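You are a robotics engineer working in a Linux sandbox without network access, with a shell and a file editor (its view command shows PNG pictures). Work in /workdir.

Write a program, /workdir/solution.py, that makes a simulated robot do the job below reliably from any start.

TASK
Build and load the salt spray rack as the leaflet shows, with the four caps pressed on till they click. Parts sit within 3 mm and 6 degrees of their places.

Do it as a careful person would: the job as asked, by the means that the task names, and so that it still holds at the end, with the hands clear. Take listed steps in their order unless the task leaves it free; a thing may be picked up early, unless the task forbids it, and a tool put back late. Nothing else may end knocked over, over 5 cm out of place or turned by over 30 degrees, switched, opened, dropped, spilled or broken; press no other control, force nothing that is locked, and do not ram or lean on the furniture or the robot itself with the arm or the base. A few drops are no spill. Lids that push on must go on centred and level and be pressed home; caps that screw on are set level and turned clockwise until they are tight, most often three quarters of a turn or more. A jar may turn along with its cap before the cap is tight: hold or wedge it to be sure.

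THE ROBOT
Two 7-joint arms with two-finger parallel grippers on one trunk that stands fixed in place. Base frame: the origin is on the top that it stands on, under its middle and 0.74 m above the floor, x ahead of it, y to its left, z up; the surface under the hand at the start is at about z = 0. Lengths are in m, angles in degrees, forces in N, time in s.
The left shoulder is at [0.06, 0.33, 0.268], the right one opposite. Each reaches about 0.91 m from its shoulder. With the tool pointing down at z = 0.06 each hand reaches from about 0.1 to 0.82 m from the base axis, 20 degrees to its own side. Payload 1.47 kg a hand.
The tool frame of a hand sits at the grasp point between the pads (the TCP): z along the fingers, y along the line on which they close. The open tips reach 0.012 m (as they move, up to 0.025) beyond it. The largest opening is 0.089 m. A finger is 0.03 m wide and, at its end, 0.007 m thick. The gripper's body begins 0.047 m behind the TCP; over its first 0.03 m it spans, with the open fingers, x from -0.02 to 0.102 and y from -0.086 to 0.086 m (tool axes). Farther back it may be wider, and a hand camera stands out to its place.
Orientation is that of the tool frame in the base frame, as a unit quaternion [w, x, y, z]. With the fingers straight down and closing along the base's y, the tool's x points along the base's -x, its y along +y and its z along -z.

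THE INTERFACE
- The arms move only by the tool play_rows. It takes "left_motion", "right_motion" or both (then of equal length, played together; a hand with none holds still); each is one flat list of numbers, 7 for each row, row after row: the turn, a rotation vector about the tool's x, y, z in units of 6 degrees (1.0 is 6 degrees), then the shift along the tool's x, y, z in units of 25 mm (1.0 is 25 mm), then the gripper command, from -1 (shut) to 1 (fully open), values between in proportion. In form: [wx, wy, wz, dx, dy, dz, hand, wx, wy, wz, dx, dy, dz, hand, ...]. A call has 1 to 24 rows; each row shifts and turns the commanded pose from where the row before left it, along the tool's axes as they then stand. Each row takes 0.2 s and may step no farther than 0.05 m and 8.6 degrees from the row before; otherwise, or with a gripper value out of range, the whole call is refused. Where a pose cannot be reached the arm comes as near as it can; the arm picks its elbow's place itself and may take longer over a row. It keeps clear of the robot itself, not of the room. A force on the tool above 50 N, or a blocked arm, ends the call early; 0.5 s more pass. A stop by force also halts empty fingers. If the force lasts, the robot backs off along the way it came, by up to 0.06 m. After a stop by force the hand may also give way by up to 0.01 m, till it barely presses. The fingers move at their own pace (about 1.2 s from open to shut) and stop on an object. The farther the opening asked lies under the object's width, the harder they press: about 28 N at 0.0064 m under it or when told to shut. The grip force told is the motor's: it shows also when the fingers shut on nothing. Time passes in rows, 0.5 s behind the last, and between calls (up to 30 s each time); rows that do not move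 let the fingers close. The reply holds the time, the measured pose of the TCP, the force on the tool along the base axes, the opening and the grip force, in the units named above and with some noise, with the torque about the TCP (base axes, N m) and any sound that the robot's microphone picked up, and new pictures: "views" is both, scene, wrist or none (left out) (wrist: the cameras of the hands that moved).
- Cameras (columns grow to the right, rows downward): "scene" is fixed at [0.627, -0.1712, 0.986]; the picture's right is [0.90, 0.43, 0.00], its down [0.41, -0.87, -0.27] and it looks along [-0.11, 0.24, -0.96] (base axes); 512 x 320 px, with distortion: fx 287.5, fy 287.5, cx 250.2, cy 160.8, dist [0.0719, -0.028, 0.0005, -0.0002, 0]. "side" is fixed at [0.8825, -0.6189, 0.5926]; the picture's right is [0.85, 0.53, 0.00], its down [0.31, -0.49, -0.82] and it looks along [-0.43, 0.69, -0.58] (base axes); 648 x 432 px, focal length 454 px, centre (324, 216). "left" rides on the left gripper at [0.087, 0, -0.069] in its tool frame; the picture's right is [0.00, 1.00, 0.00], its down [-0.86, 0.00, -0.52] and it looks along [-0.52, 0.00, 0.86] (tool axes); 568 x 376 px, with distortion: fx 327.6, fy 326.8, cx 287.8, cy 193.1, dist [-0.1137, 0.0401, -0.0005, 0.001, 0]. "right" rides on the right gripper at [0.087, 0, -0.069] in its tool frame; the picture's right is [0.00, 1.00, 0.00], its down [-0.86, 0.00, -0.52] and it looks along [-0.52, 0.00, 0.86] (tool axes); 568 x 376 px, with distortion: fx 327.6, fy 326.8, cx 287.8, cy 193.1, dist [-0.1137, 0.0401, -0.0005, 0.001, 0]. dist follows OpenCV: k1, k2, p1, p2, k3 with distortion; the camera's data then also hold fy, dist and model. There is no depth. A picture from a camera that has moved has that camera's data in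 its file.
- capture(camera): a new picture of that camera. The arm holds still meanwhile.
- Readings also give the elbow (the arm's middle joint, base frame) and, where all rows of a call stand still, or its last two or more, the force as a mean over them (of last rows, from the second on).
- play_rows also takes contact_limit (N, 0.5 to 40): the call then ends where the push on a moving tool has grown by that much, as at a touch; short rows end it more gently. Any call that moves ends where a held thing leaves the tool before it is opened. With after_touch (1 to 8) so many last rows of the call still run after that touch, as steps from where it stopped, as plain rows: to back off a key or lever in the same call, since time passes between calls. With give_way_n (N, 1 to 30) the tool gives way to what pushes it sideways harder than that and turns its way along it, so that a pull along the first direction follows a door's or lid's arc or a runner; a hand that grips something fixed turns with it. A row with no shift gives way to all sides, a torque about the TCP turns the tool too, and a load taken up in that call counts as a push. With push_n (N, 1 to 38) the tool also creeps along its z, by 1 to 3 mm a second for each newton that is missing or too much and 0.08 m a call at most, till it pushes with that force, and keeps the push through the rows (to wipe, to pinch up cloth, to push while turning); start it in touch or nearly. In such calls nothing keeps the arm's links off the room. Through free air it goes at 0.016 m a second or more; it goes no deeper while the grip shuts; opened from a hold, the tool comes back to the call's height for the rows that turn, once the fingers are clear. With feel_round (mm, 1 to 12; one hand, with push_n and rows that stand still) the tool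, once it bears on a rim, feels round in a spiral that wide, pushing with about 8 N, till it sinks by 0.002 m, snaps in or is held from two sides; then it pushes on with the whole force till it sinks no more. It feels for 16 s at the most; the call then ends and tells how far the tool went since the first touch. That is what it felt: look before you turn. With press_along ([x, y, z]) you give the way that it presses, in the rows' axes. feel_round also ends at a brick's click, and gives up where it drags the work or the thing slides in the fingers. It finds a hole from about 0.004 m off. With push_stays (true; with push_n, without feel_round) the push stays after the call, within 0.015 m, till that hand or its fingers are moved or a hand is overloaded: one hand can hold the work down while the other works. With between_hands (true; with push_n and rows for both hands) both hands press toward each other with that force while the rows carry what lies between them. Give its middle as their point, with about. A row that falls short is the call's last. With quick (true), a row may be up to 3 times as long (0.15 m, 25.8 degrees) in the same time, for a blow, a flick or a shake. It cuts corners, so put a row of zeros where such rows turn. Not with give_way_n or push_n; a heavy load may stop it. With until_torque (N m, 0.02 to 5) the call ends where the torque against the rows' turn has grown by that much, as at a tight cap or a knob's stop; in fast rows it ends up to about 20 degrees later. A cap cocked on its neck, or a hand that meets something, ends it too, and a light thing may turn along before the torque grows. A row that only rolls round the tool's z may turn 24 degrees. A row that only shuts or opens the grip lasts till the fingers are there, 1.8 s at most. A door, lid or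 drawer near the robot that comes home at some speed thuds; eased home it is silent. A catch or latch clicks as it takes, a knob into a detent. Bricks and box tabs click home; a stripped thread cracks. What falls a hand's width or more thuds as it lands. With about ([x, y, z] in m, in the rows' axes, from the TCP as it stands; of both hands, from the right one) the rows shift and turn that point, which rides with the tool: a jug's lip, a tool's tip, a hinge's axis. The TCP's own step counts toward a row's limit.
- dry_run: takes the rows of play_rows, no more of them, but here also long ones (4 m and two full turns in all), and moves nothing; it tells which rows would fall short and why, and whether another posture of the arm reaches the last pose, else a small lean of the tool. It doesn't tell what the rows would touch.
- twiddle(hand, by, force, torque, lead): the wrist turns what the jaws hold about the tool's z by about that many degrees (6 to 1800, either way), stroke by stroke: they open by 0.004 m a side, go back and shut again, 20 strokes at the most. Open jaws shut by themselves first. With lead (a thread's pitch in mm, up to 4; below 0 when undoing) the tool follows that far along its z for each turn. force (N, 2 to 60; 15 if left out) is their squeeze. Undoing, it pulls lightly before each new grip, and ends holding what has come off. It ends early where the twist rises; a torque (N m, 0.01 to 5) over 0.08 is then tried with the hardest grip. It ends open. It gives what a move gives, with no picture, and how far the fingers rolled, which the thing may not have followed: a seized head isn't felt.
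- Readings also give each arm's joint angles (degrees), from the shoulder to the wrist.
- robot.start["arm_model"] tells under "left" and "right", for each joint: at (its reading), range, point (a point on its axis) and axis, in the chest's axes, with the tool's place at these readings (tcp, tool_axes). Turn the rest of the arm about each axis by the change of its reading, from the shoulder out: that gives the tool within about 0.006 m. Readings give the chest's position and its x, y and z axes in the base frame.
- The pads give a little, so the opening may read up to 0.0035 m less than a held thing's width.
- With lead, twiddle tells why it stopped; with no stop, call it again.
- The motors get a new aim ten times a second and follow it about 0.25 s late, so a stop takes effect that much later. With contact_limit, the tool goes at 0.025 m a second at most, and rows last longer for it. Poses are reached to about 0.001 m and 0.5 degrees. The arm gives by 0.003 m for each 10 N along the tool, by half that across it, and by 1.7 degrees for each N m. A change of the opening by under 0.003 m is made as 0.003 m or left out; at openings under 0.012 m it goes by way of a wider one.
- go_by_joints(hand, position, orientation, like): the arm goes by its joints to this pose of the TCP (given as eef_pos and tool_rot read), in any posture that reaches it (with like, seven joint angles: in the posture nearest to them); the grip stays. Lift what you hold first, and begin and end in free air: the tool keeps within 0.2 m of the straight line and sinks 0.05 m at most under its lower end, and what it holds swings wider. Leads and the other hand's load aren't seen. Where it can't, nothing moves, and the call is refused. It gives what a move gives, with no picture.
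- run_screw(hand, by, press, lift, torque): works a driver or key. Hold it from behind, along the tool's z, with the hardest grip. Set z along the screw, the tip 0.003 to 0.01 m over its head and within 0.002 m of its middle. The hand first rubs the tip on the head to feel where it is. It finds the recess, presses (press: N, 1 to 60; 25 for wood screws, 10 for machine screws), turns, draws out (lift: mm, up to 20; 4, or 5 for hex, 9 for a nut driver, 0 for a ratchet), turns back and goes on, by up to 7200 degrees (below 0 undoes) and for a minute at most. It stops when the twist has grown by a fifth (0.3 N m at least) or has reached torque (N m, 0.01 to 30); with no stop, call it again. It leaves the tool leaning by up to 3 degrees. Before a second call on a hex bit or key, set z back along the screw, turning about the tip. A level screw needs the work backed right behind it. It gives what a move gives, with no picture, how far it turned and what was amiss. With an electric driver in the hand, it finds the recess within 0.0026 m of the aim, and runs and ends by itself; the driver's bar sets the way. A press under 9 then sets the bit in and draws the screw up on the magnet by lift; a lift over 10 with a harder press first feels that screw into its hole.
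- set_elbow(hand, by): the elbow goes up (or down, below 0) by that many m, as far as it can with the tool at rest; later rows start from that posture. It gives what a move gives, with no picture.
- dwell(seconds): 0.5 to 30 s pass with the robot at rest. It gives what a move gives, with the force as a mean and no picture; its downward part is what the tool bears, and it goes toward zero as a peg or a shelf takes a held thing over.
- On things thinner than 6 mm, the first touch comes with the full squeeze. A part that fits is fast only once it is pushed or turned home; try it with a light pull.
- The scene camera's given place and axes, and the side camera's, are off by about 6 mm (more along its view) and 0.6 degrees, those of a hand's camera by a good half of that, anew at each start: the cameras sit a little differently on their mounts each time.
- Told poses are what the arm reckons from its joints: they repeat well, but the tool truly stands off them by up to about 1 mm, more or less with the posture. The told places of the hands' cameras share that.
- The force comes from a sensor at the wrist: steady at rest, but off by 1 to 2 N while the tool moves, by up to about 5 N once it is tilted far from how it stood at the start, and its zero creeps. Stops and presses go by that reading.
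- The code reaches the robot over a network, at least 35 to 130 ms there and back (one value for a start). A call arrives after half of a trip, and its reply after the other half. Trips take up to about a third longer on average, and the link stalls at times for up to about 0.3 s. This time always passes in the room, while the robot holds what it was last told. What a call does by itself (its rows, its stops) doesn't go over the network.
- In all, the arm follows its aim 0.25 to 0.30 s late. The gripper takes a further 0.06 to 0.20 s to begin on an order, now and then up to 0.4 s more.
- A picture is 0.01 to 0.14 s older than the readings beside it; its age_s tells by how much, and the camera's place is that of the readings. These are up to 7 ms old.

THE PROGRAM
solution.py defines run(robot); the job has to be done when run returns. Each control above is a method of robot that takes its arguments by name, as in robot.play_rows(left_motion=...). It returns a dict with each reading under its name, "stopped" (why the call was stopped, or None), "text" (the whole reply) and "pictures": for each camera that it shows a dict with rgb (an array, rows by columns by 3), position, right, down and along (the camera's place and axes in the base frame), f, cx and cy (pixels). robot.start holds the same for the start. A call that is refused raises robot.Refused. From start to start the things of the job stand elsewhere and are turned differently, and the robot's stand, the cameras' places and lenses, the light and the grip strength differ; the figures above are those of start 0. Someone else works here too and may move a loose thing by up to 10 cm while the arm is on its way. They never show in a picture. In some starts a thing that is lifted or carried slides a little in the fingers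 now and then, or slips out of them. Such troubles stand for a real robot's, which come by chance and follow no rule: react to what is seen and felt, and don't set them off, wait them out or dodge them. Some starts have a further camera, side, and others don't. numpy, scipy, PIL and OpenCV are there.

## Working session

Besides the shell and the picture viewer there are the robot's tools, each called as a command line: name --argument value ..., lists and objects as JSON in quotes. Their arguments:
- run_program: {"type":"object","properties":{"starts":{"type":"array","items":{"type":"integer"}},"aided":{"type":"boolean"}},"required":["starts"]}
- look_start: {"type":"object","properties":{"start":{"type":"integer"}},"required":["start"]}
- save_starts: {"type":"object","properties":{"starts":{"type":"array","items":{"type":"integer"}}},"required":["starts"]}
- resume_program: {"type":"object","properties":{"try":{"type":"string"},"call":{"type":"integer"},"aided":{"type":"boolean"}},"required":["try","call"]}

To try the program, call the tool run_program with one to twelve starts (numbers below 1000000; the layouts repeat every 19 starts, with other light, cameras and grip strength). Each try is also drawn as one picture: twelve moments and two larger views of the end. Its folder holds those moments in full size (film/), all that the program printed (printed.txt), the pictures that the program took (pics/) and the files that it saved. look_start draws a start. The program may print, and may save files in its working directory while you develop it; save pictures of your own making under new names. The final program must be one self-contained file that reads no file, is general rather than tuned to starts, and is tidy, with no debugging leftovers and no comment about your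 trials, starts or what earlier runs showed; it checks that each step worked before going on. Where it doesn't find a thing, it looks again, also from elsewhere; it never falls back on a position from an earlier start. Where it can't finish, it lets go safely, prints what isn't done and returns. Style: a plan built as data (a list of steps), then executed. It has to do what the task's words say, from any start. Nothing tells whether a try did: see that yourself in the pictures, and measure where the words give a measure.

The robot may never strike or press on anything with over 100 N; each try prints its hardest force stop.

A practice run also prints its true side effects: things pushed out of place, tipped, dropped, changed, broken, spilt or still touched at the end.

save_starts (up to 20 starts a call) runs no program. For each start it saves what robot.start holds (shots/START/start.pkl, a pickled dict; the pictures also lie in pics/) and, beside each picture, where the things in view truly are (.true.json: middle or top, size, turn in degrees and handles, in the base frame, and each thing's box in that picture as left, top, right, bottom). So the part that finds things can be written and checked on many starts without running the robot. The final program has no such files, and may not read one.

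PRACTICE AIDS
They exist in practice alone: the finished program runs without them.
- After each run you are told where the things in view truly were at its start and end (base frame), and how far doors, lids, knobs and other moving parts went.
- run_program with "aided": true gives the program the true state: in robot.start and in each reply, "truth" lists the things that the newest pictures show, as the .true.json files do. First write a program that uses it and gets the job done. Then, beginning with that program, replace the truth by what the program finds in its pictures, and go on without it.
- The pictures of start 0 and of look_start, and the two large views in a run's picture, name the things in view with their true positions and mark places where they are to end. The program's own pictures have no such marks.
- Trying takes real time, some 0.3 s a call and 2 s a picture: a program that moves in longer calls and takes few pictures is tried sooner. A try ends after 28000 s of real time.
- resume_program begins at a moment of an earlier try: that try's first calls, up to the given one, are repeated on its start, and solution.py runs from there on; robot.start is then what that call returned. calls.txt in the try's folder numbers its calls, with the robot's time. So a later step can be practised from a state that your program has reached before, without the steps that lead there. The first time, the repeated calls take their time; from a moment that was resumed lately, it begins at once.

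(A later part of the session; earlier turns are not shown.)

```bash
cd /workdir && cat src/d_arm.py src/e_bench.py
```

```text
# ---------------------------------------------------------------------- arms

UPPER_ARM, FOREARM, WRIST_OFFSET, TOOL_LENGTH = 0.2977, 0.3512, 0.076, 0.247
POINTING_DOWN = turn(X, 180)
SLANT = 25      # between the fingers and the line of sight to what is looked at


class Trouble(Exception):
    """Something went wrong that another look and another try may mend."""


class Dropped(Trouble):
    pass


class Arm:
    """One arm with its hand and camera. The robot's rows are steps on from the pose in `at`."""

    def __init__(self, robot, name, readings):
        self.robot, self.name, self.readings = robot, name, readings
        self.shoulder = np.add(readings["chest position"], readings["arm_model"][name]["point"][0])
        self.side = np.sign(self.shoulder[1])
        self.at, self.asked = self.measured, WIDEST
        self.camera = Camera()
        self.mount = inv(self.at) @ camera_pose(readings["pictures"][name])
        self.home = pose((0.42, 0.50 * self.side, 0.36)) @ turn(Z, 20 * self.side) @ POINTING_DOWN
        self.held = self.grasp = self.rested = None      # the held thing has its pose in the tool frame
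        self.heard = "None"

    def read(self, what):
        return np.array(self.readings[f"{self.name}_{what}"])

    @property
    def measured(self):
        return pose(self.read("eef_pos"), Rotation.from_quat(np.roll(self.read("tool_rot"), -1)).as_matrix())

    @property
    def opening(self):
        return float(self.read("opening"))

    @property
    def load(self):
        """The held thing, where it is now."""
        return Thing(self.held.kind, self.measured @ self.held.pose)

    def outward(self, position, pointing=-Z):
        """The level direction from the shoulder to the wrist."""
        return unit((position - TOOL_LENGTH * pointing - self.shoulder) * (1, 1, 0))

    def untwisted(self, position, pointing):
        """The tool pose for which the last joint stands at about the middle of its range."""
        x, y, _ = self.outward(position, pointing)
        return pose(position) @ swing(-Z, pointing) @ turn(Z, np.degrees(np.arctan2(y, x))) @ POINTING_DOWN

    def twist(self, tool):
        return np.degrees(difference(self.untwisted(tool[:3, 3], tool[:3, 2]), tool)[5])

    def joints(self, tool):
        """Shoulder, elbow and wrist with the elbow up, and how far short of its full stretch the arm is."""
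        pointing, outward = tool[:3, 2], self.outward(tool[:3, 3], tool[:3, 2])
        flange = tool[:3, 3] - TOOL_LENGTH * pointing
        along = unit(flange - self.shoulder) - 0.3 * Z
        wrist = flange - WRIST_OFFSET * unit(along - pointing * (along @ pointing))
        span = norm(wrist - self.shoulder)
        bend = np.arccos(np.clip((UPPER_ARM ** 2 + span ** 2 - FOREARM ** 2) / (2 * UPPER_ARM * span), -1, 1))
        rise = np.arcsin((wrist - self.shoulder)[2] / span) + bend
        elbow = self.shoulder + UPPER_ARM * (np.cos(rise) * outward + np.sin(rise) * Z)
        return self.shoulder, elbow, wrist, UPPER_ARM + FOREARM - span

    def reaches(self, tool):
        return 0.012 < self.joints(tool)[3] < 0.5 and abs(self.twist(tool)) < 145

    def strain(self, tool):
        """How awkward a pose is, from 0 to about 1."""
        return ramp(self.joints(tool)[3], 0.06, 0.01) * 0.5 + ramp(abs(self.twist(tool)), 60, 145) * 0.5

    def path(self, start, goal, stride=0.04):
        """Poses from one to another, with the last joint turning the way that stays within its range."""
        twists = self.twist(start), self.twist(goal)
        turning = angle(start[:3, 2], goal[:3, 2]) + abs(twists[1] - twists[0])
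        turning += angle(*(self.outward(end[:3, 3], end[:3, 2]) for end in (start, goal)))
        count = int(max(norm(goal[:3, 3] - start[:3, 3]) / stride, turning / 7)) + 1
        poses = []
        for share in np.arange(1, count) / count:
            blend = start + share * (goal - start)
            poses.append(self.untwisted(blend[:3, 3], unit(blend[:3, 2])) @ turn(Z, np.interp(share, (0, 1), twists)))
        return poses + [goal]

    def viewpoint(self, target, heading, away, lean=0, slant=SLANT):
        """The tool pose that has the camera look at a spot, toward a heading and from that far away."""
        tool = turn(np.cross(self.outward(target), Z), lean) @ turn(Z, heading + 180) @ POINTING_DOWN
        return pose(target - apply(tool, self.mount[:3, 3] + away * apply(turn(Y, -slant), Z))) @ tool

    def rows(self, poses):
        steps = [difference(a, b) for a, b in zip([self.at] + poses, poses)]
        grip = np.clip(2 * self.asked / WIDEST - 1, -1, 1)
        return {f"{self.name}_motion": [float(number) for step in steps
                                        for number in (*np.degrees(step[3:]) / 6, *step[:3] / 0.025, grip)]}

    def can_follow(self, poses):
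        stride = len(poses) // 24 + 1
        return "fall short" not in self.robot.dry_run(**self.rows(poses[::-stride][::-1]))["text"]

    def play(self, poses, **options):
        """Moves through the poses. Tells whether it got to the end without being stopped."""
        for first in range(0, len(poses), 24):
            batch = poses[first:first + 24]
            reply = self.robot.play_rows(**self.rows(batch), views="none", **options)
            self.readings.update(reply)
            self.heard = str(reply.get("heard"))
            self.at = self.measured if reply["stopped"] else batch[-1]
            if self.held and ("left the tool" in str(reply["stopped"]) or self.opening < self.grasp.width * 0.4):
                raise Dropped(f"the {self.held.kind.name} left the fingers")
            if reply["stopped"]:
                return False
        return True

    def move(self, goal, stride=0.04, **options):
        return self.play(self.path(self.at, goal, stride), **options)

    def hone(self, goal):
        """Moves to a pose, then takes out what the readings still show it to be off by."""
        self.move(goal, 0.015)
        for _ in range(3):
            error = difference(self.measured, goal)
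            if norm(error[:2]) < 0.00035 and abs(error[2]) < 0.001 and norm(error[3:]) < 0.004:
                break
            self.at = self.measured
            self.move(goal)

    def open(self, opening=WIDEST):
        self.held = None
        if opening != self.asked:
            self.asked = opening
            self.play([self.at])

    def shut(self):
        self.asked = 0
        self.play([self.at])
        self.play([self.at])

    def raise_elbow(self):
        if self.read("elbow")[2] < self.joints(self.at)[1][2] - 0.04:
            self.readings.update(self.robot.set_elbow(hand=self.name, by=0.25))

    def look(self):
        return View(self.robot.capture(camera=self.name)["pictures"][self.name], self.camera, self.mount, self.opening)


# --------------------------------------------------------------------- bench

BENCH = (0.12, -0.60), (0.82, 0.56)
HAND_SKIN = skin(HAND + fingers(0.022))
FINGER_SKIN = skin(fingers(0.022)[:4], 0.002)


class Bench:
    """What is known to be where: the base, the leaflet, the board under the kit and the parts."""

    def __init__(self):
        self.base = self.leaflet = self.mat = None
        self.loose, self.built = [], {}
        self.clutter = np.zeros((0, 3))

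    @property
    def things(self):
        return [thing for thing in (self.base, self.leaflet) if thing] + self.loose + list(self.built.values())

    def others(self, *things):
        return [other for other in self.things if other not in things]

    def seat(self, step):
        return self.base.pose @ shift(z=0.012) @ pose(step.place)

    def chart_mat(self, views):
        """Finds the green board, and takes whatever unknown stands on it for clutter to keep off."""
        for view in views:
            view.allow_for(self.things)
        spots = lattice(BENCH, 0.003, MAT_TOP)
        green = agreement("green", views, spots, 0.5)
        sure = cv2.morphologyEx(np.uint8(green > 0.7), cv2.MORPH_OPEN, np.ones((5, 5))) > 0
        if not sure.any():
            raise Trouble("the kit board is not in sight")
        middle, size, yaw = cv2.minAreaRect(np.float32(spots[sure][:, :2]))
        self.mat = Thing(Kind("board", ANY, [slab(*np.add(size, 0.004), -1, 1)]), shift(*middle) @ turn(Z, yaw))
        taken = spots[cv2.morphologyEx(np.uint8(green < 0.3), cv2.MORPH_OPEN, np.ones((2, 2))) > 0]
        taken = taken[self.mat.distance(taken) < -0.008]
        self.clutter = np.vstack([taken + height * Z for height in (0.005, 0.015, 0.025)])

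    def floor(self, points):
        return np.where(self.mat.distance(points) < 0.002, MAT_TOP, 0) if self.mat else MAT_TOP

    def ground(self, area, *without):
        """For a spacing, gives the spots within an area on which a thing may rest."""
        def spots_at(spacing):
            spots = lattice(area, spacing, 0).reshape(-1, 3)
            edge = self.mat.distance(spots)
            levels = [spots[edge > -0.01], spots[edge < 0.01] + MAT_TOP * Z]
            for thing in self.others(*without):
                if thing.kind in (BASE, RAIL):
                    top = spots + (thing.position[2] + thing.kind.solids[0].top) * Z
                    levels.append(top[thing.distance(top) < 0.005])
            return np.vstack(levels)
        return spots_at

    def carry_rack(self, motion):
        """Books that the base has slid over the board, with all that is on it."""
        motion = levelled(motion @ self.base.pose, BASE_MIDDLE) @ inv(self.base.pose)
        for thing in (self.base, *self.built.values()):
            thing.pose = motion @ thing.pose

    def cloud(self, *without):
        """Points on everything that is in the way, but for these things."""
        clutter = self.clutter
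        for thing in without:
            clutter = clutter[thing.distance(clutter) > 0.004]
        return np.vstack([clutter, -Z] + [apply(thing.pose, thing.kind.skin) for thing in self.others(*without)])

    def room(self, arm, tool, opening, cloud, held=None):
        """How much room the hand, what it holds and the arm have at a pose."""
        local = apply(inv(tool), cloud)
        local = np.vstack([local[norm(local + 0.11 * Z, axis=1) < 0.23], Z])
        gaps = [distance(HAND + fingers(opening), local).min()]
        gaps.append(min(apply(tool, solid.vertices)[:, 2].min() for solid in HAND) - MAT_TOP)
        if held:
            gaps.append(held.distance(local).min())
        if self.leaflet:
            shoulder, elbow, wrist, _ = arm.joints(tool)
            links = np.vstack([np.linspace(shoulder, elbow, 10)[3:], np.linspace(elbow, wrist, 12)])
            gaps.append(self.leaflet.distance(links).min() - 0.055)
        return min(gaps)

    def tips_over_floor(self, tool, opening):
        tips = apply(tool, np.vstack([solid.vertices for solid in fingers(opening)]))
        return (tips[:, 2] - self.floor(tips)).min()

    def free_spots(self, arms, radius):
        """Bare places on the board, those first that both arms reach best."""
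        spots = lattice(BENCH, 0.015, MAT_TOP).reshape(-1, 3)
        spots = spots[self.mat.distance(spots) < -radius]
        spots = spots[cKDTree(self.cloud()[:, :2]).query(spots[:, :2])[0] > radius]
        return spots[np.argsort(np.max([norm(spots - arm.shoulder, axis=1) for arm in arms], axis=0))]

    def missing(self, kind):
        return sum(step.kind is kind for step in PLAN) - sum(thing.kind is kind for thing in self.things)

    def adopt(self, kind, views, area):
        """Looks through the views for the parts of a kind that are not accounted for."""
        for view in views:
            view.allow_for(self.things)
        for thing in detect(kind, views, self.ground(area), 2 * self.missing(kind) + 2):
            if self.missing(kind) and thing.score > 0.3 and not any(map(thing.overlaps, self.things)):
                self.loose.append(thing)

    def recognise(self, thing, views):
        """A loose part as the views show it at or near its place, or None."""
        for view in views:
            view.allow_for(self.others(thing))
        found = [seen for seen in detect(thing.kind, views, self.ground(around(thing.position, 0.035), thing), 2)
                 if seen.score > 0.25 and not any(map(seen.overlaps, self.others(thing)))]
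        if not found or found[0].score < 0.6:
            unmoved = self.track(thing, views, (3, 3, 3, 6, 6, 10))
            found += [unmoved] if unmoved.score > 0.6 else []
        return max(found, key=lambda seen: seen.score, default=None)

    def track(self, thing, views, slack, reaches=(7, 5, 4, 3, 2, 2), frame=np.eye(4)):
        """A thing as the views show it near where it was, with how well they do."""
        for view in views:
            view.allow_for(self.others(thing))
        seen = Thing(thing.kind, thing.pose, looks=thing.looks)
        fit([seen], views, slack, reaches, frame)
        return seen
```

```bash
cd /workdir && cat src/f_job.py
```

```text
# -------------------------------------------------------- moving and looking

SWEEP = [(0.28, 0.25, 180), (0.47, 0.30, 180), (0.47, 0.33, -90), (0.47, 0.28, 90), (0.50, 0.02, 90)]
LEVEL = (4, 4, 0.4, 0.2, 0.2, 4)


class Scout:
    """Takes the hands about the bench without touching anything, and finds out where things are."""

    def __init__(self, robot):
        readings = dict(robot.start)
        self.arms = [Arm(robot, name, readings) for name in ("right", "left")]
        self.bench = Bench()
        self.active = self.arms[0]

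    def partner(self, arm):
        return self.arms[arm is self.arms[0]]

    def raised(self, arm, tool, height):
        """The pose lifted till hand and load are above that height, and drawn in if that is out of reach."""
        shapes = [solid.vertices for solid in HAND + fingers(arm.asked)]
        shapes += [apply(arm.held.pose, arm.held.kind.vertices)] if arm.held else []
        tool = shift(z=max(height - apply(tool, np.vstack(shapes))[:, 2].min(), 0)) @ tool
        while arm.joints(tool)[3] < 0.012 and tool[0, 3] > 0.3:
            tool = pose(-0.005 * arm.outward(tool[:3, 3], tool[:3, 2])) @ tool
        return tool

    def travel(self, arm, goal, alone=True):
        """Goes up, across and down to a pose by the lowest way that is clear. Tells whether there is one."""
        other = self.partner(arm)
        if alone:
            self.park(other)
            self.active = arm
        arm.at = arm.measured
        cloud = np.vstack([self.bench.cloud(), apply(other.at, HAND_SKIN)])
        opening = arm.opening if arm.held else arm.asked
        for height in (0.13, 0.17, 0.22, 0.29):
            stops = [arm.at, self.raised(arm, arm.at, height), self.raised(arm, goal, height), goal]
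            crossing = arm.path(stops[1], stops[2], 0.025)
            if any(self.bench.room(arm, tool, opening, cloud, arm.held) < 0.012 for tool in crossing):
                continue
            legs = [arm.path(a, b) for a, b in zip(stops, stops[1:]) if norm(a - b) > 0.002]
            if legs and not arm.can_follow(sum(legs, [])):
                continue
            for leg in legs:
                if not arm.play(leg):
                    raise Trouble(f"the {arm.name} arm was stopped on its way")
            return True
        return False

    def park(self, arm):
        if norm(arm.at - arm.home) > 0.05:
            if not self.travel(arm, arm.home, alone=False):
                arm.move(self.raised(arm, arm.at, 0.3))
                arm.move(arm.home)
            arm.raise_elbow()

    def look(self, target, away, wish, subject=None):
        """A picture of a spot from where it shows well. The wish gives each line of sight a cost."""
        obstacles = cKDTree(self.bench.cloud(*[subject] if subject else []))
        cloud, options = self.bench.cloud(), []
        for arm, heading, lean, farther in product(self.arms, range(0, 360, 20), (0, 15, 30), (0, 0.07)):
            tool = arm.viewpoint(target, heading, away + farther, lean)
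            if not arm.held and arm.reaches(tool):
                eye = apply(tool, arm.mount[:3, 3])
                hidden = ramp(obstacles.query(np.linspace(target, eye, 16)[2:])[0].min(), 0.022, 0.005)
                cost = wish(unit(eye - target)) + 2 * hidden + lean / 50 + 10 * farther + arm.strain(tool) / 2
                cost += abs(arm.twist(tool) - arm.twist(arm.at)) / 500 + 0.4 * (arm is not self.active)
                options.append((cost + norm(target - arm.shoulder) * 3, arm, tool))
        for _, arm, tool in sorted(options, key=lambda option: option[0]):
            if self.bench.room(arm, tool, WIDEST, cloud) > 0.015:
                arm.asked = WIDEST
                if self.travel(arm, tool):
                    return arm.look()
        raise Trouble("no place to look from")

    def look_around(self, target, away, count, subject=None, views=()):
        """Pictures of a spot from directions that differ."""
        views = list(views)
        for _ in range(count):
            rays = [view.pose[:3, 3] - target for view in views]
            views.append(self.look(target, away, lambda ray: 2 * sum(ramp(angle(ray, r), 42, 10) for r in rays), subject))
        return views

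    def sweep(self, offset=0.0):
        """Pictures of the whole bench from high up."""
        views = []
        for arm in self.arms:
            for x, y, heading in SWEEP:
                target = np.array((x + offset, y * arm.side, 0))
                arm.asked = WIDEST
                if self.travel(arm, arm.viewpoint(target, -heading * arm.side + 600 * offset, 0.48)):
                    views.append(arm.look())
        return views

    def find_fixture(self, kind, views, area, support):
        sites = search(kind, views, lambda spacing: lattice(area, spacing, support).reshape(-1, 3), 3)
        found = [Thing(kind, where) for ways in sites for _, where in ways]
        for thing in found:
            fit([thing], views, (10, 10, 0.4, 0.3, 0.3, 6), (12, 10, 8, 6, 5, 4, 3, 3))
        if not found or max(thing.score for thing in found) < 0.2:
            raise Trouble(f"the {kind.name} is not in sight")
        best = max(found, key=lambda thing: thing.score)
        if kind is BASE and best.pose[0, 0] < 0:
            best.pose = best.pose @ turn(Z, 180)
        return best

    def find_rack(self):
        """Looks whether the base, with all that is on it, still stands where it did, and follows it if not."""
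        bench = self.bench
        views = self.look_around(bench.base.position, 0.36, 3)
        seen = bench.track(bench.base, views, LEVEL)
        if seen.score < 0.6:
            for view in views:
                view.allow_for([])
            seen = max(seen, self.find_fixture(BASE, views, around(seen.position, 0.15), MAT_TOP), key=lambda thing: thing.score)
        bench.carry_rack(seen.pose @ inv(bench.base.pose))

    def calibrate(self, arm, far_views):
        """Finds how a hand's camera sits on its mount, by looking at the base from three sides."""
        base, views = self.bench.base, [view for view in far_views if view.camera is arm.camera]
        for heading in (90, 180, 270)[::int(arm.side)]:
            if self.travel(arm, arm.viewpoint(base.position + 0.02 * X, heading, 0.28)):
                views.append(arm.look())
        seen = [Thing(BASE, levelled(base.pose, BASE_MIDDLE))] + [Thing(RAIL, rail.pose) for rail in self.bench.loose]
        fit(seen, views, [(10, 10, 0.02, 0.02, 0.02, 5)] + [LOOSE] * len(self.bench.loose), (14, 12, 10, 8, 6, 4, 3, 2, 2, 2), camera=arm.camera)
        if seen[0].score < 0.55:
            arm.camera.error[:] = 0
            raise Trouble(f"the {arm.name} camera does not agree with the base")
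        base.pose = seen[0].pose
        return views

    def balance_colours(self, views):
        """Sets each camera's gains so that the base shows as a plain grey."""
        spots = apply(self.bench.base.pose, np.array(list(product((-0.03, 0.03), np.linspace(-0.07, 0.07, 15), [0.012]))))
        for arm in self.arms:
            greys = np.vstack([view.lookup(view.raw, view.project(spots[view.sees(spots)]))
                               for view in views if view.camera is arm.camera])
            arm.camera.gains = np.float32(np.median(greys) / np.median(greys, axis=0))
            arm.camera.gains /= arm.camera.gains.mean()
        for view in views:
            view.update()

    def survey(self, offset):
        """Finds everything on the bench."""
        bench = self.bench
        views = self.sweep(offset)
        bench.base, bench.loose = None, []
        bench.base = self.find_fixture(BASE, views, ((0.25, -0.45), (0.72, 0.45)), MAT_TOP)
        self.balance_colours(views)
        bench.leaflet = self.find_fixture(LEAFLET, views, ((0.10, -0.35), (0.50, 0.35)), 0)
        bench.chart_mat(views)
        bench.adopt(RAIL, views, BENCH)
        views = [view for arm in self.arms[::-1] for view in self.calibrate(arm, views)]
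        self.balance_colours(views)
        bench.leaflet.pose = bench.track(bench.leaflet, views, (10, 10, 0.4, 0.3, 1, 6)).pose
        bench.loose = []
        for kind in (RAIL, POST, YELLOW_BOLT, BLACK_BOLT, CAP, COUPON):
            bench.adopt(kind, views, BENCH)
        bench.chart_mat(views)

    def hunt(self, kind, near=None):
        """Looks for missing parts of a kind, first around a spot and then all over the bench."""
        bench, wanted = self.bench, self.bench.missing(kind)
        if near is not None:
            for away, reach in ((0.30, 0.14), (0.40, 0.25)):
                if bench.missing(kind) == wanted:
                    bench.adopt(kind, self.look_around(near * (1, 1, 0), away, 3), around(near, reach))
        for offset in (0.02, -0.03):
            if bench.missing(kind) == wanted:
                bench.adopt(kind, self.sweep(offset), BENCH)
        if bench.missing(kind) == wanted:
            raise Trouble(f"a {kind.name} is nowhere to be seen")

    def examine(self, thing):
        """Finds a loose part's exact pose from close by."""
        bench, kind = self.bench, thing.kind
        top = thing.position + (0.03 * thing.axis if kind is COUPON else 0)
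        views = self.look_around(top, 0.27 if kind is RAIL else 0.20, 2, thing)
        for last in (False, True):
            found = bench.recognise(thing, views)
            if last or found and found.score > 0.6:
                break
            views = self.look_around(top, 0.22, 1, thing, views)
        if not found:
            raise Lost(thing)
        thing.pose, thing.score, thing.looks = found.pose, found.score, found.looks
        if kind is CAP:
            if abs(thing.axis[2]) < 0.7:
                views.append(self.look(thing.position, 0.17, lambda ray: -6 * abs(ray @ thing.axis), thing))
                thing.pose = bench.track(thing, views, (2, 2, 1, 6, 6, 15)).pose
            if mouth_side(thing, views) < 0:
                thing.pose = thing.pose @ turn(X, 180)


class Lost(Trouble):
    def __init__(self, thing):
        super().__init__(f"the {thing.kind.name} is not where it was")
        self.thing = thing
```

```bash
cd /workdir && cat src/g_build.py; cat build.sh; cat src/dev.py 2>/dev/null || cat dev.py
```

```text
# ------------------------------------------------------------------ building

HOVER = 0.036
HARDEST_PRESS = 43


def probes(kind, widening):
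    """Offsets at which to try a part in its socket: the middle first, then ever farther out."""
    if kind is CAP or not widening:
        return [(0, 0)]
    if kind is COUPON:
        return [(0, 0)] + [(0, side * 0.0012 * (2 * widening - inner)) for inner in (1, 0) for side in (-1, 1)]
    return [(0, 0)] + list(rod(0.003 * widening, 0, 0, sides=2 + 4 * widening).corners)


class Builder(Scout):
    """Takes the parts and builds them in."""

    def __init__(self, robot):
        super().__init__(robot)
        self.blocked = []       # tool poses at which a grasp came to nothing

    def placings(self, arm, step, held):
        """The turns of a part about its axis in which this arm can put it in."""
        seat, lift = self.bench.seat(step), shift(z=step.kind.depth + HOVER)
        turns = [turn(Z, spin) for spin in range(0, 360, step.kind.period)]
        return [spin for spin in turns if arm.reaches(seat @ spin @ inv(held)) and arm.reaches(lift @ seat @ spin @ inv(held))]

    def can_build(self, arm, step, grasp):
        straight = grasp.lean == 0 or step.kind is not CAP
        return grasp.role == "top" and straight and bool(self.placings(arm, step, inv(grasp.pose)))

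    def choose_grasp(self, step, thing):
        """The best way to take a part, as (cost, arm, grasp, opening), or None."""
        options, cloud, best = [], self.bench.cloud(thing), None
        for arm, grasp in product(self.arms, thing.kind.grasps):
            tool = thing.pose @ grasp.pose
            tilt = angle(tool[:3, 2], -Z)
            if tilt < 35 and arm.reaches(tool) and arm.reaches(shift(z=0.04) @ tool):
                cost = {"top": 0, "foot": 3, "spare": 6}[grasp.role] + tilt / 25 + abs(grasp.lean) / 25 + arm.strain(tool)
                cost += 2 * sum(norm(tool[:3, 3] - bad[:3, 3]) < 0.02 and abs(tool[:3, 1] @ bad[:3, 1]) > 0.8
                                for bad in self.blocked)
                options.append((cost + norm(tool[:3, 3] - arm.shoulder) + 0.1 * (arm is not self.active), arm, grasp))
        for cost, arm, grasp in sorted(options, key=lambda option: option[0]):
            if best and cost > best[0]:
                break
            tool = thing.pose @ grasp.pose
            cost += 2 * (grasp.role == "top" and not self.can_build(arm, step, grasp))
            for margin in (0.016, 0.008):
                opening = grasp.width + margin
                room = self.bench.room(arm, tool, opening, cloud)
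                sunk = ramp(self.bench.tips_over_floor(tool, opening), 0, -0.004)
                total = cost + 1.5 * ramp(room, 0.012, 0) + 5 * ramp(room, 0, -0.004) + 8 * sunk + 0.6 * (margin < 0.01)
                if room > -0.012 and (not best or total < best[0]):
                    best = total, arm, grasp, opening
        return best

    def choose_part(self, step):
        if not any(thing.kind is step.kind for thing in self.bench.loose):
            self.hunt(step.kind)
        parts = [thing for thing in self.bench.loose if thing.kind is step.kind]
        return min(parts, key=lambda thing: (self.choose_grasp(step, thing) or (99,))[0] - thing.score / 2)

    def see_held(self, arm, view, slack):
        """Corrects where the held part is taken to be in the hand."""
        seen = self.bench.track(Thing(arm.held.kind, view.tool @ arm.held.pose), [view], slack, frame=view.tool)
        if seen.score > 0.4:
            arm.held.pose = inv(view.tool) @ seen.pose
        return seen

    def close_on(self, arm, thing, grasp):
        """Shuts the fingers on a part. Tells whether they have it."""
        arm.shut()
        if abs(arm.opening - grasp.width) > min(0.004, grasp.width * 0.6):
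            return False
        off = difference(arm.measured, thing.pose @ grasp.pose)
        arm.held = Thing(thing.kind, nudged(np.eye(4), off * (1, 0, 1, 0, 1, 0)) @ inv(grasp.pose))
        arm.grasp = grasp
        arm.rested = np.eye(4) if grasp.role == "top" else pose(rotation=thing.pose[:3, :3])
        return True

    def take(self, step, thing):
        """Picks a loose part up and gives the arm that has it."""
        choice = self.choose_grasp(step, thing)
        if not choice:
            raise Trouble(f"there is no room to take the {thing.kind.name}")
        _, arm, grasp, opening = choice
        tool = thing.pose @ grasp.pose
        top = apply(thing.pose, thing.kind.vertices)[:, 2].max()
        above = shift(z=top + 0.022 + finger_reach(opening) - tool[2, 3])
        arm.asked = opening
        if not self.travel(arm, above @ tool):
            self.blocked.append(tool)
            raise Trouble(f"there is no way to the {thing.kind.name}")
        seen = self.bench.track(thing, [arm.look()], LEVEL)
        if seen.score < 0.35 or norm(seen.position - thing.position) > 0.004:
            raise Trouble(f"the {thing.kind.name} has moved")
        thing.pose = seen.pose
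        tool = thing.pose @ grasp.pose
        arm.hone(above @ tool)
        arm.move(tool, contact_limit=4)
        if arm.measured[2, 3] - tool[2, 3] > 0.0025 or not self.close_on(arm, thing, grasp):
            arm.open(opening)
            arm.move(above @ tool)
            self.blocked.append(tool)
            raise Trouble(f"the fingers did not get hold of the {thing.kind.name}")
        self.bench.loose.remove(thing)
        self.see_held(arm, arm.look(), (1.5, 0.5, 0.4, 0.3, 0.7, 0.3))
        arm.move(shift(z=0.03) @ arm.at, 0.015)
        return arm

    def let_go(self, arm):
        """Opens the fingers just enough and draws them off upward. Gives the part as it was left."""
        thing = arm.load
        arm.open(arm.grasp.width + 0.011)
        top = apply(thing.pose, thing.kind.vertices)[:, 2].max()
        arm.move(shift(z=max(top + 0.045 + finger_reach(arm.asked) - arm.at[2, 3], 0.02)) @ arm.at, 0.02)
        return thing

    def set_down(self, arm):
        """Puts the held part on a bare place of the board."""
        kind, cloud = arm.held.kind, self.bench.cloud()
        resting = shift(z=-Thing(kind, arm.rested).foot) @ arm.rested
        for spot in self.bench.free_spots(self.arms, 0.032):
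            tools = [pose(spot) @ turn(Z, yaw) @ resting @ inv(arm.held.pose) for yaw in range(0, 360, 30)]
            for tool in sorted(filter(arm.reaches, tools), key=arm.strain):
                if (self.bench.room(arm, tool, arm.grasp.width + 0.016, cloud, arm.held) > 0.01
                        and self.travel(arm, shift(z=0.02) @ tool)):
                    arm.move(shift(z=-0.006) @ tool, contact_limit=3)
                    self.bench.loose.append(self.let_go(arm))
                    return
        raise Trouble("there is no bare place on the board")

    def meetings(self, giver, step):
        """Poses in which a part can change hands, as (giver's pose, taker's grasp), the best first."""
        taker, cloud, kind = self.partner(giver), self.bench.cloud(), giver.held.kind
        holds = [grasp for grasp in kind.grasps if grasp.role == "top" and grasp.lean == 0]
        leaning = [grasp for grasp in kind.grasps if grasp.role == "top" and abs(grasp.lean) == 12]
        if kind is not CAP and not any(self.can_build(taker, step, grasp) for grasp in holds):
            holds = [grasp for grasp in leaning if self.can_build(taker, step, grasp)] or holds
        hand = apply(inv(giver.held.pose), np.vstack([HAND_SKIN, FINGER_SKIN + (giver.opening - 0.022) / 2 * Y * np.sign(FINGER_SKIN)]))
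        between = [distance(HAND + fingers(grasp.width + 0.012), apply(inv(grasp.pose), hand)).min() for grasp in holds]
        for spot, height in product(self.bench.free_spots(self.arms, 0.032)[::12][:3], (0.17, 0.21, 0.26)):
            options = []
            for tilt, twist in product((45, 65, 90), range(-135, 136, 15)):
                tool = giver.untwisted(spot + height * Z, apply(turn(X, -tilt * giver.side), -Z)) @ turn(Z, twist)
                for grasp, gap in zip(holds, between):
                    other = tool @ giver.held.pose @ grasp.pose
                    if other[2, 2] < 0.1 and other[1, 2] * giver.side > 0.3 and giver.reaches(tool) and taker.reaches(other):
                        cost = giver.strain(tool) + taker.strain(other) + abs(other[0, 2]) + abs(other[2, 2] - tool[2, 2])
                        options.append((cost + 3 * ramp(gap, 0.008, -0.004), tool, other, grasp))
            for _, tool, other, grasp in sorted(options, key=lambda option: option[0])[:12]:
                if min(self.bench.room(giver, tool, 0.03, cloud, giver.held), self.bench.room(taker, other, 0.04, cloud)) > 0.02:
                    yield tool, grasp

    def hand_over(self, giver, step):
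        """Has the other hand take the part by its top, and gives that arm."""
        taker, back = self.partner(giver), shift(z=-0.045)
        for tool, grasp in islice(self.meetings(giver, step), 6):
            taker.asked = grasp.width + 0.012
            if self.travel(giver, tool) and self.travel(taker, giver.load.pose @ grasp.pose @ back, alone=False):
                break
        else:
            raise Trouble("the hands find no place to meet")
        self.see_held(giver, giver.look(), (2, 0.5, 2, 0.3, 3, 0.3))
        view, thing = taker.look(), giver.load
        view.allow_for([Thing(Kind("fingers", ANY, fingers(giver.opening)[:4]), giver.measured)])
        seen = Thing(thing.kind, thing.pose)
        fit([seen], [view], (2, 2, 0.7, 1, 1, 1), (7, 5, 4, 3, 2, 2), view.tool)
        thing = seen if seen.score > 0.5 else thing
        taker.hone(thing.pose @ grasp.pose @ shift(z=-0.03))
        if not taker.move(thing.pose @ grasp.pose, contact_limit=3):
            taker.move(taker.at @ shift(z=-0.001))
        if not self.close_on(taker, thing, grasp):
            taker.open(grasp.width + 0.012)
            taker.move(taker.at @ back)
            raise Trouble(f"the {taker.name} hand did not get hold of the {thing.kind.name}")
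        giver.open(giver.grasp.width + 0.014)
        giver.move(giver.at @ shift(z=-0.07), 0.02)
        self.park(giver)
        return taker

    def aim(self, arm, step):
        """Looks at the part in the hand and at what is to take it. Tells whether that was found."""
        bench, view = self.bench, arm.look()
        held = self.see_held(arm, view, (1.2, 0.5, 3, 0.3, 2, 0.3))
        seat = bench.seat(step)
        socket = Thing(step.kind.socket, seat)
        view.allow_for(bench.things + [held])
        fit([socket], [view], (3, 3, 0.2, 0.1, 0.1, 0.5), (10, 8, 6, 4, 3, 2, 2))
        if socket.score > 0.5:
            bench.carry_rack(socket.pose @ inv(seat))
        return socket.score > 0.5

    def press(self, arm, goal):
        """Pushes down in steps, keeping the yielding arm over the spot, till there is a click. Tells whether there was."""
        idle, clicked = arm.read("ft_force")[2], False
        while not clicked and arm.at[2, 3] > goal[2, 3] - 0.05:
            force = abs(arm.read("ft_force")[2] - idle)
            if force > HARDEST_PRESS - 2:
                break
            now = arm.measured
            nudge = (goal - now)[:3, 3] * (1, 1, 0) - Z * np.clip((HARDEST_PRESS - force) * 0.0005, 0.001, 0.003)
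            finished = arm.move(pose(arm.at[:3, 3] + nudge, goal[:3, :3] @ now[:3, :3].T @ arm.at[:3, :3]))
            clicked = arm.heard != "None"
            if not finished:
                break
        arm.move(shift(z=0.001) @ arm.measured, 0.01)
        return clicked

    def hover(self, arm, step):
        """Brings the held part over its place, or a rail beside it so as to see the posts. Gives the part's turn."""
        seat, cloud = self.bench.seat(step), self.bench.cloud()

        def cost(spin):
            tool = seat @ shift(z=0.006) @ spin @ inv(arm.held.pose)
            facing = unit((seat[:3, 3] - self.bench.base.position) * (1, 1, 0)) @ tool[:3, 0]
            return arm.strain(tool) + 3 * ramp(self.bench.room(arm, tool, arm.grasp.width + 0.011, cloud), 0.012, -0.004) - 0.3 * facing

        for spin in sorted(self.placings(arm, step, arm.held.pose), key=cost)[:4]:
            tool = seat @ shift(z=step.kind.depth + HOVER) @ spin @ inv(arm.held.pose)
            if self.travel(arm, shift(x=0.06) @ tool @ shift(x=0.05) if step.kind is RAIL else tool):
                return spin
        raise Trouble("there is no way to the place")

    def feel_in(self, arm, step, spin, offset):
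        """Lowers the held part till it meets something. Tells whether it is in its socket then."""
        kind, seat = step.kind, self.bench.seat(step)

        def tool(lift):
            return seat @ shift(*offset, lift) @ spin @ inv(arm.held.pose)

        if norm((arm.at - tool(0))[:2, 3]) > 0.01:
            arm.move(tool(kind.depth + HOVER), 0.03)
        arm.hone(tool(kind.depth + 0.005))
        arm.move(tool(-0.006), contact_limit=5)
        if kind is CAP:
            self.press(arm, tool(0))
        if kind is CAP or arm.load.position[2] - seat[2, 3] < kind.depth - 0.007:
            return True
        arm.move(shift(z=0.006) @ arm.at)
        return False

    def insert(self, arm, step):
        """Feels the held part into its place, with a fresh look after each round of tries, and lets go."""
        for widening in range(3):
            spin = self.hover(arm, step)
            if not self.aim(arm, step):
                self.find_rack()
                spin = self.hover(arm, step)
                self.aim(arm, step)
            if any(self.feel_in(arm, step, spin, offset) for offset in probes(step.kind, widening)):
                self.let_go(arm)
                return
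        raise Trouble(f"the {step.kind.name} does not go in")

    def press_home(self, cap):
        """Presses a cap that sits on its post with the tips of the shut fingers."""
        cloud, top = self.bench.cloud(cap), cap.position + (0.0085 + finger_reach(0)) * Z
        options = [(arm, pose(top) @ turn(Z, yaw) @ POINTING_DOWN) for arm in self.arms for yaw in range(0, 360, 30)]
        for arm, tool in sorted(options, key=lambda option: option[0].strain(option[1]) + norm(top - option[0].shoulder)):
            arm.asked = 0
            if arm.reaches(tool) and self.bench.room(arm, tool, 0, cloud) > 0.005 and self.travel(arm, shift(z=0.015) @ tool):
                arm.hone(shift(z=0.006) @ tool)
                arm.move(shift(z=-0.006) @ tool, contact_limit=5)
                self.press(arm, tool)
                arm.move(shift(z=0.04) @ tool)
                return

    def sight(self, step, views):
        """The part of a step as the views show it in or over its seat, and how far it is from having sunk in."""
        seat, tries = self.bench.seat(step), []
        for view in views:
            view.allow_for(self.bench.others(self.bench.built.get(step)))
        for lift in np.arange(0, step.kind.depth + 0.003, 0.005) if len(views) > 1 else (0,):
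            tries.append(Thing(step.kind, shift(z=lift) @ seat))
            fit(tries[-1:], views, (1.5, 1.5, 2, 1, 1, 3) if len(views) > 1 else (1.5, 1.5, 0.5, 0.5, 0.5, 3))
        seen = max(tries, key=lambda thing: thing.score - 5 * norm(thing.position - seat[:3, 3]))
        off = seen.position - seat[:3, 3]
        return seen, max(abs(off[2]), norm(off[:2]) / 2, angle(seen.axis, Z) * 0.0006)

    def verify(self, step, views):
        """Books a step as done if its part is seen in its seat, from close by if these views leave a doubt."""
        bench = self.bench
        seen, off = self.sight(step, views)
        for last in (False, True):
            if seen.score > 0.55 and off < 0.0015:
                break
            seen, off = self.sight(step, self.look_around(bench.seat(step)[:3, 3], 0.20, 2, bench.built.get(step)))
            if last or step.kind is not CAP or seen.score < 0.5 or off < 0.0025:
                break
            self.press_home(seen)
        bench.built.pop(step, None)
        if seen.score > 0.35 and off < 0.003:
            bench.built[step] = seen
        elif seen.score > 0.5:
            bench.loose.append(seen)
        else:
            self.hunt(step.kind, seen.position)

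    def inspect(self):
        """Checks that all that was built in is still in place."""
        views = self.look_around(self.bench.base.position + 0.05 * Z, 0.30, 3)
        for step in list(self.bench.built):
            covered = step.kind is POST and any(s.kind is RAIL and s.place[0] == step.place[0] for s in self.bench.built)
            if not covered:
                self.verify(step, views)

    def attempt(self, step):
        thing = self.choose_part(step)
        self.examine(thing)
        arm = self.take(step, thing)
        if arm.grasp.role == "foot":
            arm = self.hand_over(arm, step)
            if step.kind is CAP:
                return self.set_down(arm)
        if not self.can_build(arm, step, arm.grasp):
            return self.set_down(arm)
        self.insert(arm, step)
        return self.verify(step, [] if step.kind is COUPON else [arm.look()])

    def mend(self, trouble):
        """Brings the hands and what is known back into order after something went wrong."""
        if isinstance(trouble, Lost):
            self.bench.loose.remove(trouble.thing)
            self.hunt(trouble.thing.kind, trouble.thing.position)
        for arm in self.arms:
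            if arm.held and isinstance(trouble, Dropped):
                kind, spot = arm.held.kind, arm.load.position
                arm.open(max(arm.grasp.width + 0.011, 0.03))
                self.hunt(kind, spot)
                if self.bench.built:
                    self.inspect()
            elif arm.held:
                self.set_down(arm)

    def persist(self, action, tries):
        """Tries something, mending what goes wrong, till it returns True. Gives the last trouble if it never does."""
        trouble, reason = None, "it would not go into place"
        for _ in range(tries):
            try:
                pending, trouble = trouble, None
                if pending:
                    self.mend(pending)
                if action():
                    return None
            except (Trouble, self.arms[0].robot.Refused) as error:
                trouble = reason = error
        return reason


def run(robot):
    builder = Builder(robot)
    bench, offsets = builder.bench, iter((0, 0.02, -0.03))
    reason = builder.persist(lambda: builder.survey(next(offsets)) or True, 3)
    for _ in range(3):
        for step in PLAN:
            if not reason and step not in bench.built:
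                reason = builder.persist(lambda: builder.attempt(step) or step in bench.built, 10)
        reason = reason or builder.persist(lambda: builder.inspect() or True, 3)
        if reason or len(bench.built) == len(PLAN):
            break
    builder.persist(lambda: builder.mend(None) or True, 2)
    for arm in builder.arms:
        builder.park(arm)
    undone = [step.text for step in PLAN if step not in bench.built]
    print(f"Not done ({reason}): {'; '.join(undone)}" if undone else "The rack is built and loaded.")
#!/bin/sh
# ./build.sh [out]   dev build into solution.py;  ./build.sh final  -> clean solution.py
cd /workdir && cat src/[a-z]_*.py > tmp/sol.py
if [ "$1" = final ]; then cp tmp/sol.py solution.py; elif [ -z "$1" ]; then cat tmp/sol.py dev.py > solution.py; fi


# ---- DEV logging (not part of the final program)
import time as _time, traceback as _tb, json as _json
np.set_printoptions(precision=1, suppress=True, linewidth=250)
_S = {'log': None, 'rd': None, 'calls': 0, 'pics': 0, 'depth': 0, 'events': []}
def _log(*a):
    if _S['log'] is None: _S['log'] = open('log.txt', 'w')
    print(f"{_S['calls']:4d}", ' ' * _S['depth'], *a, file=_S['log'], flush=True)
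def _f(x):
    if isinstance(x, Thing): return f"{x.kind.name}{x.position * 1e3} t{angle(x.axis, Z):.0f} s{x.score:.2f}"
    if isinstance(x, Arm): return x.name
    if isinstance(x, Step): return x.text
    if isinstance(x, Kind): return x.name
    if isinstance(x, np.ndarray) and x.shape == (4, 4): return f"P{x[:3, 3] * 1e3}"
    if isinstance(x, np.ndarray) and x.shape == (3,): return f"{x * 1e3}"
    if isinstance(x, Grasp): return f"{x.role}/{x.lean}"
    if isinstance(x, View): return f"v{x.n}"
    if isinstance(x, (list, tuple)): return '[' + ', '.join(_f(y) for y in x[:5]) + ']' if not (x and isinstance(x[0], (int, float)) and len(x) > 4) else ''
    if isinstance(x, (float, np.floating)): return f"{x:.4g}"
    return '' if callable(x) or x is None else str(x)[:90]
def _wrap(cls, name, after=None):
    orig = getattr(cls, name)
    def w(self, *a, **k):
        _log('>', name, *[_f(x) for x in a]); _S['depth'] += 1
        try:
            r = orig(self, *a, **k)
        except Trouble as e:
            _S['depth'] -= 1
            if not hasattr(e, 'logged'): e.logged = 1; _log('!!', name, e); _S['events'].append(f"{_S['calls']}:{str(e)[:44]}")
            raise
        _S['depth'] -= 1
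        extra = after(self, *a) if after else ''
        if r is not None or extra: _log('<', name, _f(r), extra)
        return r
    setattr(cls, name, w)
for _n in ('survey', 'hunt', 'attempt', 'take', 'set_down', 'hand_over', 'insert', 'press', 'press_home', 'verify', 'inspect', 'mend', 'aim', 'find_rack', 'feel_in'): _wrap(Builder, _n)
_wrap(Builder, 'calibrate', lambda s, a, v: f"{a.camera.error[:3] * 1e3} {np.round(np.degrees(a.camera.error[3:]), 2).tolist()} {_f(s.bench.base)}")
_wrap(Builder, 'examine', lambda s, t: _f(t))
def _after(cls, name, fn):
    orig = getattr(cls, name)
    def w(self, *a, **k):
        r = orig(self, *a, **k); m = fn(self, r, *a, **k)
        if m: _log(name, m)
        return r
    setattr(cls, name, w)
_after(Builder, 'find_fixture', lambda s, r, *a: _f(r))
_after(Builder, 'sight', lambda s, r, step, v: f"{step.text} {_f(v)} {_f(r[0])} off {(r[0].position - s.bench.seat(step)[:3, 3]) * 1e3}")
_after(Builder, 'travel', lambda s, r, arm, goal, alone=True: '' if r else f"NO WAY {arm.name} {_f(goal)}")
_after(Builder, 'close_on', lambda s, r, arm, t, g: f"{r} {arm.name} {_f(g)} w{arm.opening * 1e3:.1f} F{arm.read('grasp_force')} off{difference(arm.measured, t.pose @ g.pose)[:3] * 1e3} tw{arm.twist(arm.at):.0f}")
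_after(Bench, 'adopt', lambda s, r, kind, *a: ' | '.join(_f(t) for t in s.loose if t.kind is kind) or kind.name + ' none')
_after(Bench, 'chart_mat', lambda s, r, v: f"{_f(s.mat)} {np.ptp(s.mat.kind.vertices, axis=0) * 1e3} clutter {len(s.clutter)}")
_after(Bench, 'track', lambda s, r, t, v, slack, reaches=0, frame=np.eye(4): f"{t.kind.name} {_f(v)} d{frame[:3, :3].T @ (r.position - t.position) * 1e3} r{np.degrees(frame[:3, :3].T @ t.pose[:3, :3] @ difference(t.pose, r.pose)[3:])} s{r.score:.2f}")
_after(Arm, 'hone', lambda s, r, goal: f"{(s.measured - goal)[:3, 3] * 1e3} {np.degrees(difference(goal, s.measured)[3:])}")
_look = Arm.look
def _look2(self):
    v = _look(self); v.n = _S['calls']; _S['pics'] += 1
    _json.dump({'error': self.camera.error.tolist(), 'gains': self.camera.gains.tolist(), 'mount': self.mount.tolist(), 'opening': self.opening,
                'held': self.held and [self.held.kind.name, self.held.pose.tolist()],
                'things': [[t.kind.name, t.pose.tolist()] for t in _S['b'].bench.things]}, open(f"state_{v.n:03d}.json", 'w'))
    return v
Arm.look = _look2
_init = Builder.__init__
def _init2(self, robot): _init(self, robot); _S['b'] = self
Builder.__init__ = _init2
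class _Robot:
    def __init__(self, r): self._r = r; self.start = r.start; self.Refused = r.Refused
    def __getattr__(self, n):
        def call(**k):
            _S['calls'] += 1
            try: r = getattr(self._r, n)(**k)
            except self.Refused as e: _log('REFUSED', n, e); raise
            h = 'left' if 'left_motion' in k else 'right'
            if n == 'dry_run' and 'fall short' in r['text']: _log('dry', r['text'][:230].replace('\n', ' '))
            if n == 'play_rows' and (r['stopped'] or 'contact_limit' in k or r.get('heard') or np.abs(r[h + '_ft_force']).max() > 6):
                _log('  .', h[0], np.array(r[h + '_eef_pos']) * 1e3, 'F', r[h + '_ft_force'], 'w', r[h + '_opening'], r.get('heard') or '', (r['stopped'] or '')[:50])
            if 't' in r: _S['t'] = r['t']
            return r
        return call
_run = run
def run(robot):
    t0 = _time.time()
    try: _run(_Robot(robot))
    except Exception: _log(_tb.format_exc()); print(_tb.format_exc()[-600:])
    print(f"calls {_S['calls']} pics {_S['pics']} t {_S.get('t')} real {_time.time() - t0:.0f}", _S['events'][:12])
_after(Bench, 'carry_rack', lambda s, r, m: f"{_f(s.base)} by {(s.base.position - apply(inv(m), s.base.position)) * 1e3} yaw {np.degrees(rotation_vector(s.base.pose))[2]:.2f}")
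```

```bash
cd /workdir && cat tmp/rep.py tmp/replay.py tmp/ed.py; ls runs/009_start57 | head -20
```

```text
"""Replay of a run's pictures: R=Run('runs/008_start57'); v=R.view(67)"""
import sys; sys.path.insert(0,'/workdir/tmp')
from geo import *
import os,re
import sol as S
np.set_printoptions(precision=1,suppress=True,linewidth=200)
KINDS={k.name:k for k in (S.BASE,S.LEAFLET,S.COUPON,S.POST,S.RAIL,S.CAP,S.BLACK_BOLT,S.YELLOW_BOLT)}
class Run:
    def __init__(s,d):
        if not os.path.isdir(d): d=sorted(glob.glob(f'/workdir/runs/*{d}*'))[-1]
        s.d=d; s.start=int(re.search(r'start(\d+)',d).group(1))
        st=sorted(glob.glob(d+'/state_*.json'),key=lambda f:int(re.findall(r'\d+',f)[-1]))
        pics=sorted([f for f in glob.glob(d+'/pics/*.png') if not os.path.basename(f).startswith('000') and ('left' in f or 'right' in f)],key=lambda f:int(os.path.basename(f).split('_')[0]))
        pics=pics[len(pics)-len(st):]
        s.files={int(re.findall(r'\d+',a)[-1]):(a,b) for a,b in zip(st,pics)}
    def state(s,n): return json.load(open(s.files[n][0]))
    def view(s,n,cal=None):
        m=s.state(n); p=load(s.files[n][1]); c=S.Camera()
        if cal is not None:
            hand='left' if 'left' in s.files[n][1] else 'right'
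            m2=s.state([k for k in s.files if hand in s.files[k][1]][-1]); m['error'],m['gains']=m2['error'],m2['gains']
        c.error=np.array(m['error']); c.gains=np.float32(m['gains'])
        v=S.View(p,c,np.array(m['mount']),m['opening']); v.n=n; v.m=m; v.hand='left' if 'left' in s.files[n][1] else 'right'
        v.things=[S.Thing(KINDS[k],np.array(P)) for k,P in m['things']]
        v.held=m['held'] and S.Thing(KINDS[m['held'][0]],v.tool@np.array(m['held'][1]))
        return v
def draw(v,things,k=1,crop=None,label=None):
    im=np.clip(v.rgb,0,255).astype('u1')[:,:,::-1].copy()
    im=cv2.resize(im,None,fx=k,fy=k,interpolation=cv2.INTER_CUBIC)
    for t in things:
        P,n,o,c=S.find_edges(t,v,2)
        for q,oo,cc in zip(v.project(P),o,c):
            cv2.circle(im,tuple(np.int32((q+.5)*k)),0,(0,255,0) if cc>.5 and abs(oo)<1.2 else (0,0,255),1)
    if crop is not None:
        c,w,h=crop; q=np.int32(v.project(np.array(c,float))*k)
        im=cv2.copyMakeBorder(im,h,h,w,w,0); q=np.int32(np.clip(q,0,(568*k,376*k))); im=im[q[1]+h//2:q[1]+h//2+h,q[0]+w//2:q[0]+w//2+w].copy()
    cv2.putText(im,label or str(v.n),(3,14),0,.5,(0,0,255),1)
    return im
def sheet(ims,cols):
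    ims=list(ims)
    while len(ims)%cols: ims.append(ims[0]*0)
    cv2.imwrite('/workdir/tmp/v.png',np.vstack([np.hstack(ims[i:i+cols]) for i in range(0,len(ims),cols)]))
if __name__=='__main__':
    R=Run(sys.argv[1]); cols=int(sys.argv[2]); k=float(sys.argv[3]); out=[]
    for n in sys.argv[4:]:
        v=R.view(int(n)); out.append(draw(v,[t for t in v.things if t.kind is not S.LEAFLET]+([v.held] if v.held else []),k))
    sheet(out,cols)
"""Offline survey of a recorded run -> builder with calibrated cameras"""
from rep import *
def surveyed(R,full=True):
    st=pickle.load(open(f'/workdir/shots/{R.start%19}/start.pkl','rb'))
    class Rob: start=st
    b=S.Builder(Rob); queue=sorted(R.files)
    def look(arm):
        n=queue.pop(0); m=R.state(n); assert arm.name in R.files[n][1]
        v=S.View(load(R.files[n][1]),arm.camera,np.array(m['mount']),m['opening']); v.n=n; return v
    b.travel=lambda *a,**k: True
    for a in b.arms: a.look=lambda a=a: look(a)
    if not full:
        ad=b.bench.adopt; b.bench.adopt=lambda k,*a: ad(k,*a) if k is S.RAIL else None
    b.survey(0)
    def view(n):
        v=R.view(n); v.camera=b.arms[v.hand=='left'].camera; v.update(); return v
    b.view=view
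    return b
def origin(R):
    c=[t for t in truth(R.start%19) if 'coupon' in t['name']][0]['centre']; return np.array([c[0]+.045,c[1]-.3,0])
def err(R,t):
    T=[u for u in truth(R.start%19) if t.kind.name.split()[0] in u['name'] and not (t.kind is S.POST and 'cap' in u['name'])]
    u=min(T,key=lambda u:np.linalg.norm(t.position-u['centre'])); return (t.position-u['centre'])*1e3
if __name__=='__main__':
    for d in sys.argv[1:]:
        import time; t0=time.time(); R=Run(d); b=surveyed(R)
        print(d,(b.bench.base.position-origin(R))*1e3,*[f"{a.camera.error[:3]*1e3}{np.degrees(a.camera.error[3:]).round(2).tolist()}" for a in b.arms])
        print("  ",len(b.bench.loose),*[f"{t.kind.name[:3]}{t.score:.2f}"+(f"X{t.position*1e3}" if np.linalg.norm(err(R,t))>4 else "") for t in b.bench.loose],"%.0fs"%(time.time()-t0))
def sub(f,a,b,n=1):
    f={'A':'a_geometry','B':'b_parts','C':'c_vision','D':'d_arm','E':'e_bench','F':'f_job','G':'g_build'}.get(f,f)
    f=f if '.' in f else f'/workdir/src/{f}.py'
    s=open(f).read(); assert s.count(a)==n,(f,a,s.count(a)); open(f,'w').write(s.replace(a,b))
def between(f,a,b,new):
    f={'A':'a_geometry','B':'b_parts','C':'c_vision','D':'d_arm','E':'e_bench','F':'f_job','G':'g_build'}.get(f,f)
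    f=f if '.' in f else f'/workdir/src/{f}.py'
    s=open(f).read(); assert s.count(a)==1,(f,a,s.count(a)); i=s.index(a); j=s.index(b,i+1) if b else len(s); open(f,'w').write(s[:i]+new+s[j:])
calls.txt
film
film.png
log.txt
pics
printed.txt
solution.py
state_007.json
state_010.json
state_013.json
state_017.json
state_020.json
state_026.json
state_029.json
state_032.json
state_036.json
state_039.json
state_043.json
state_046.json
state_049.json
```

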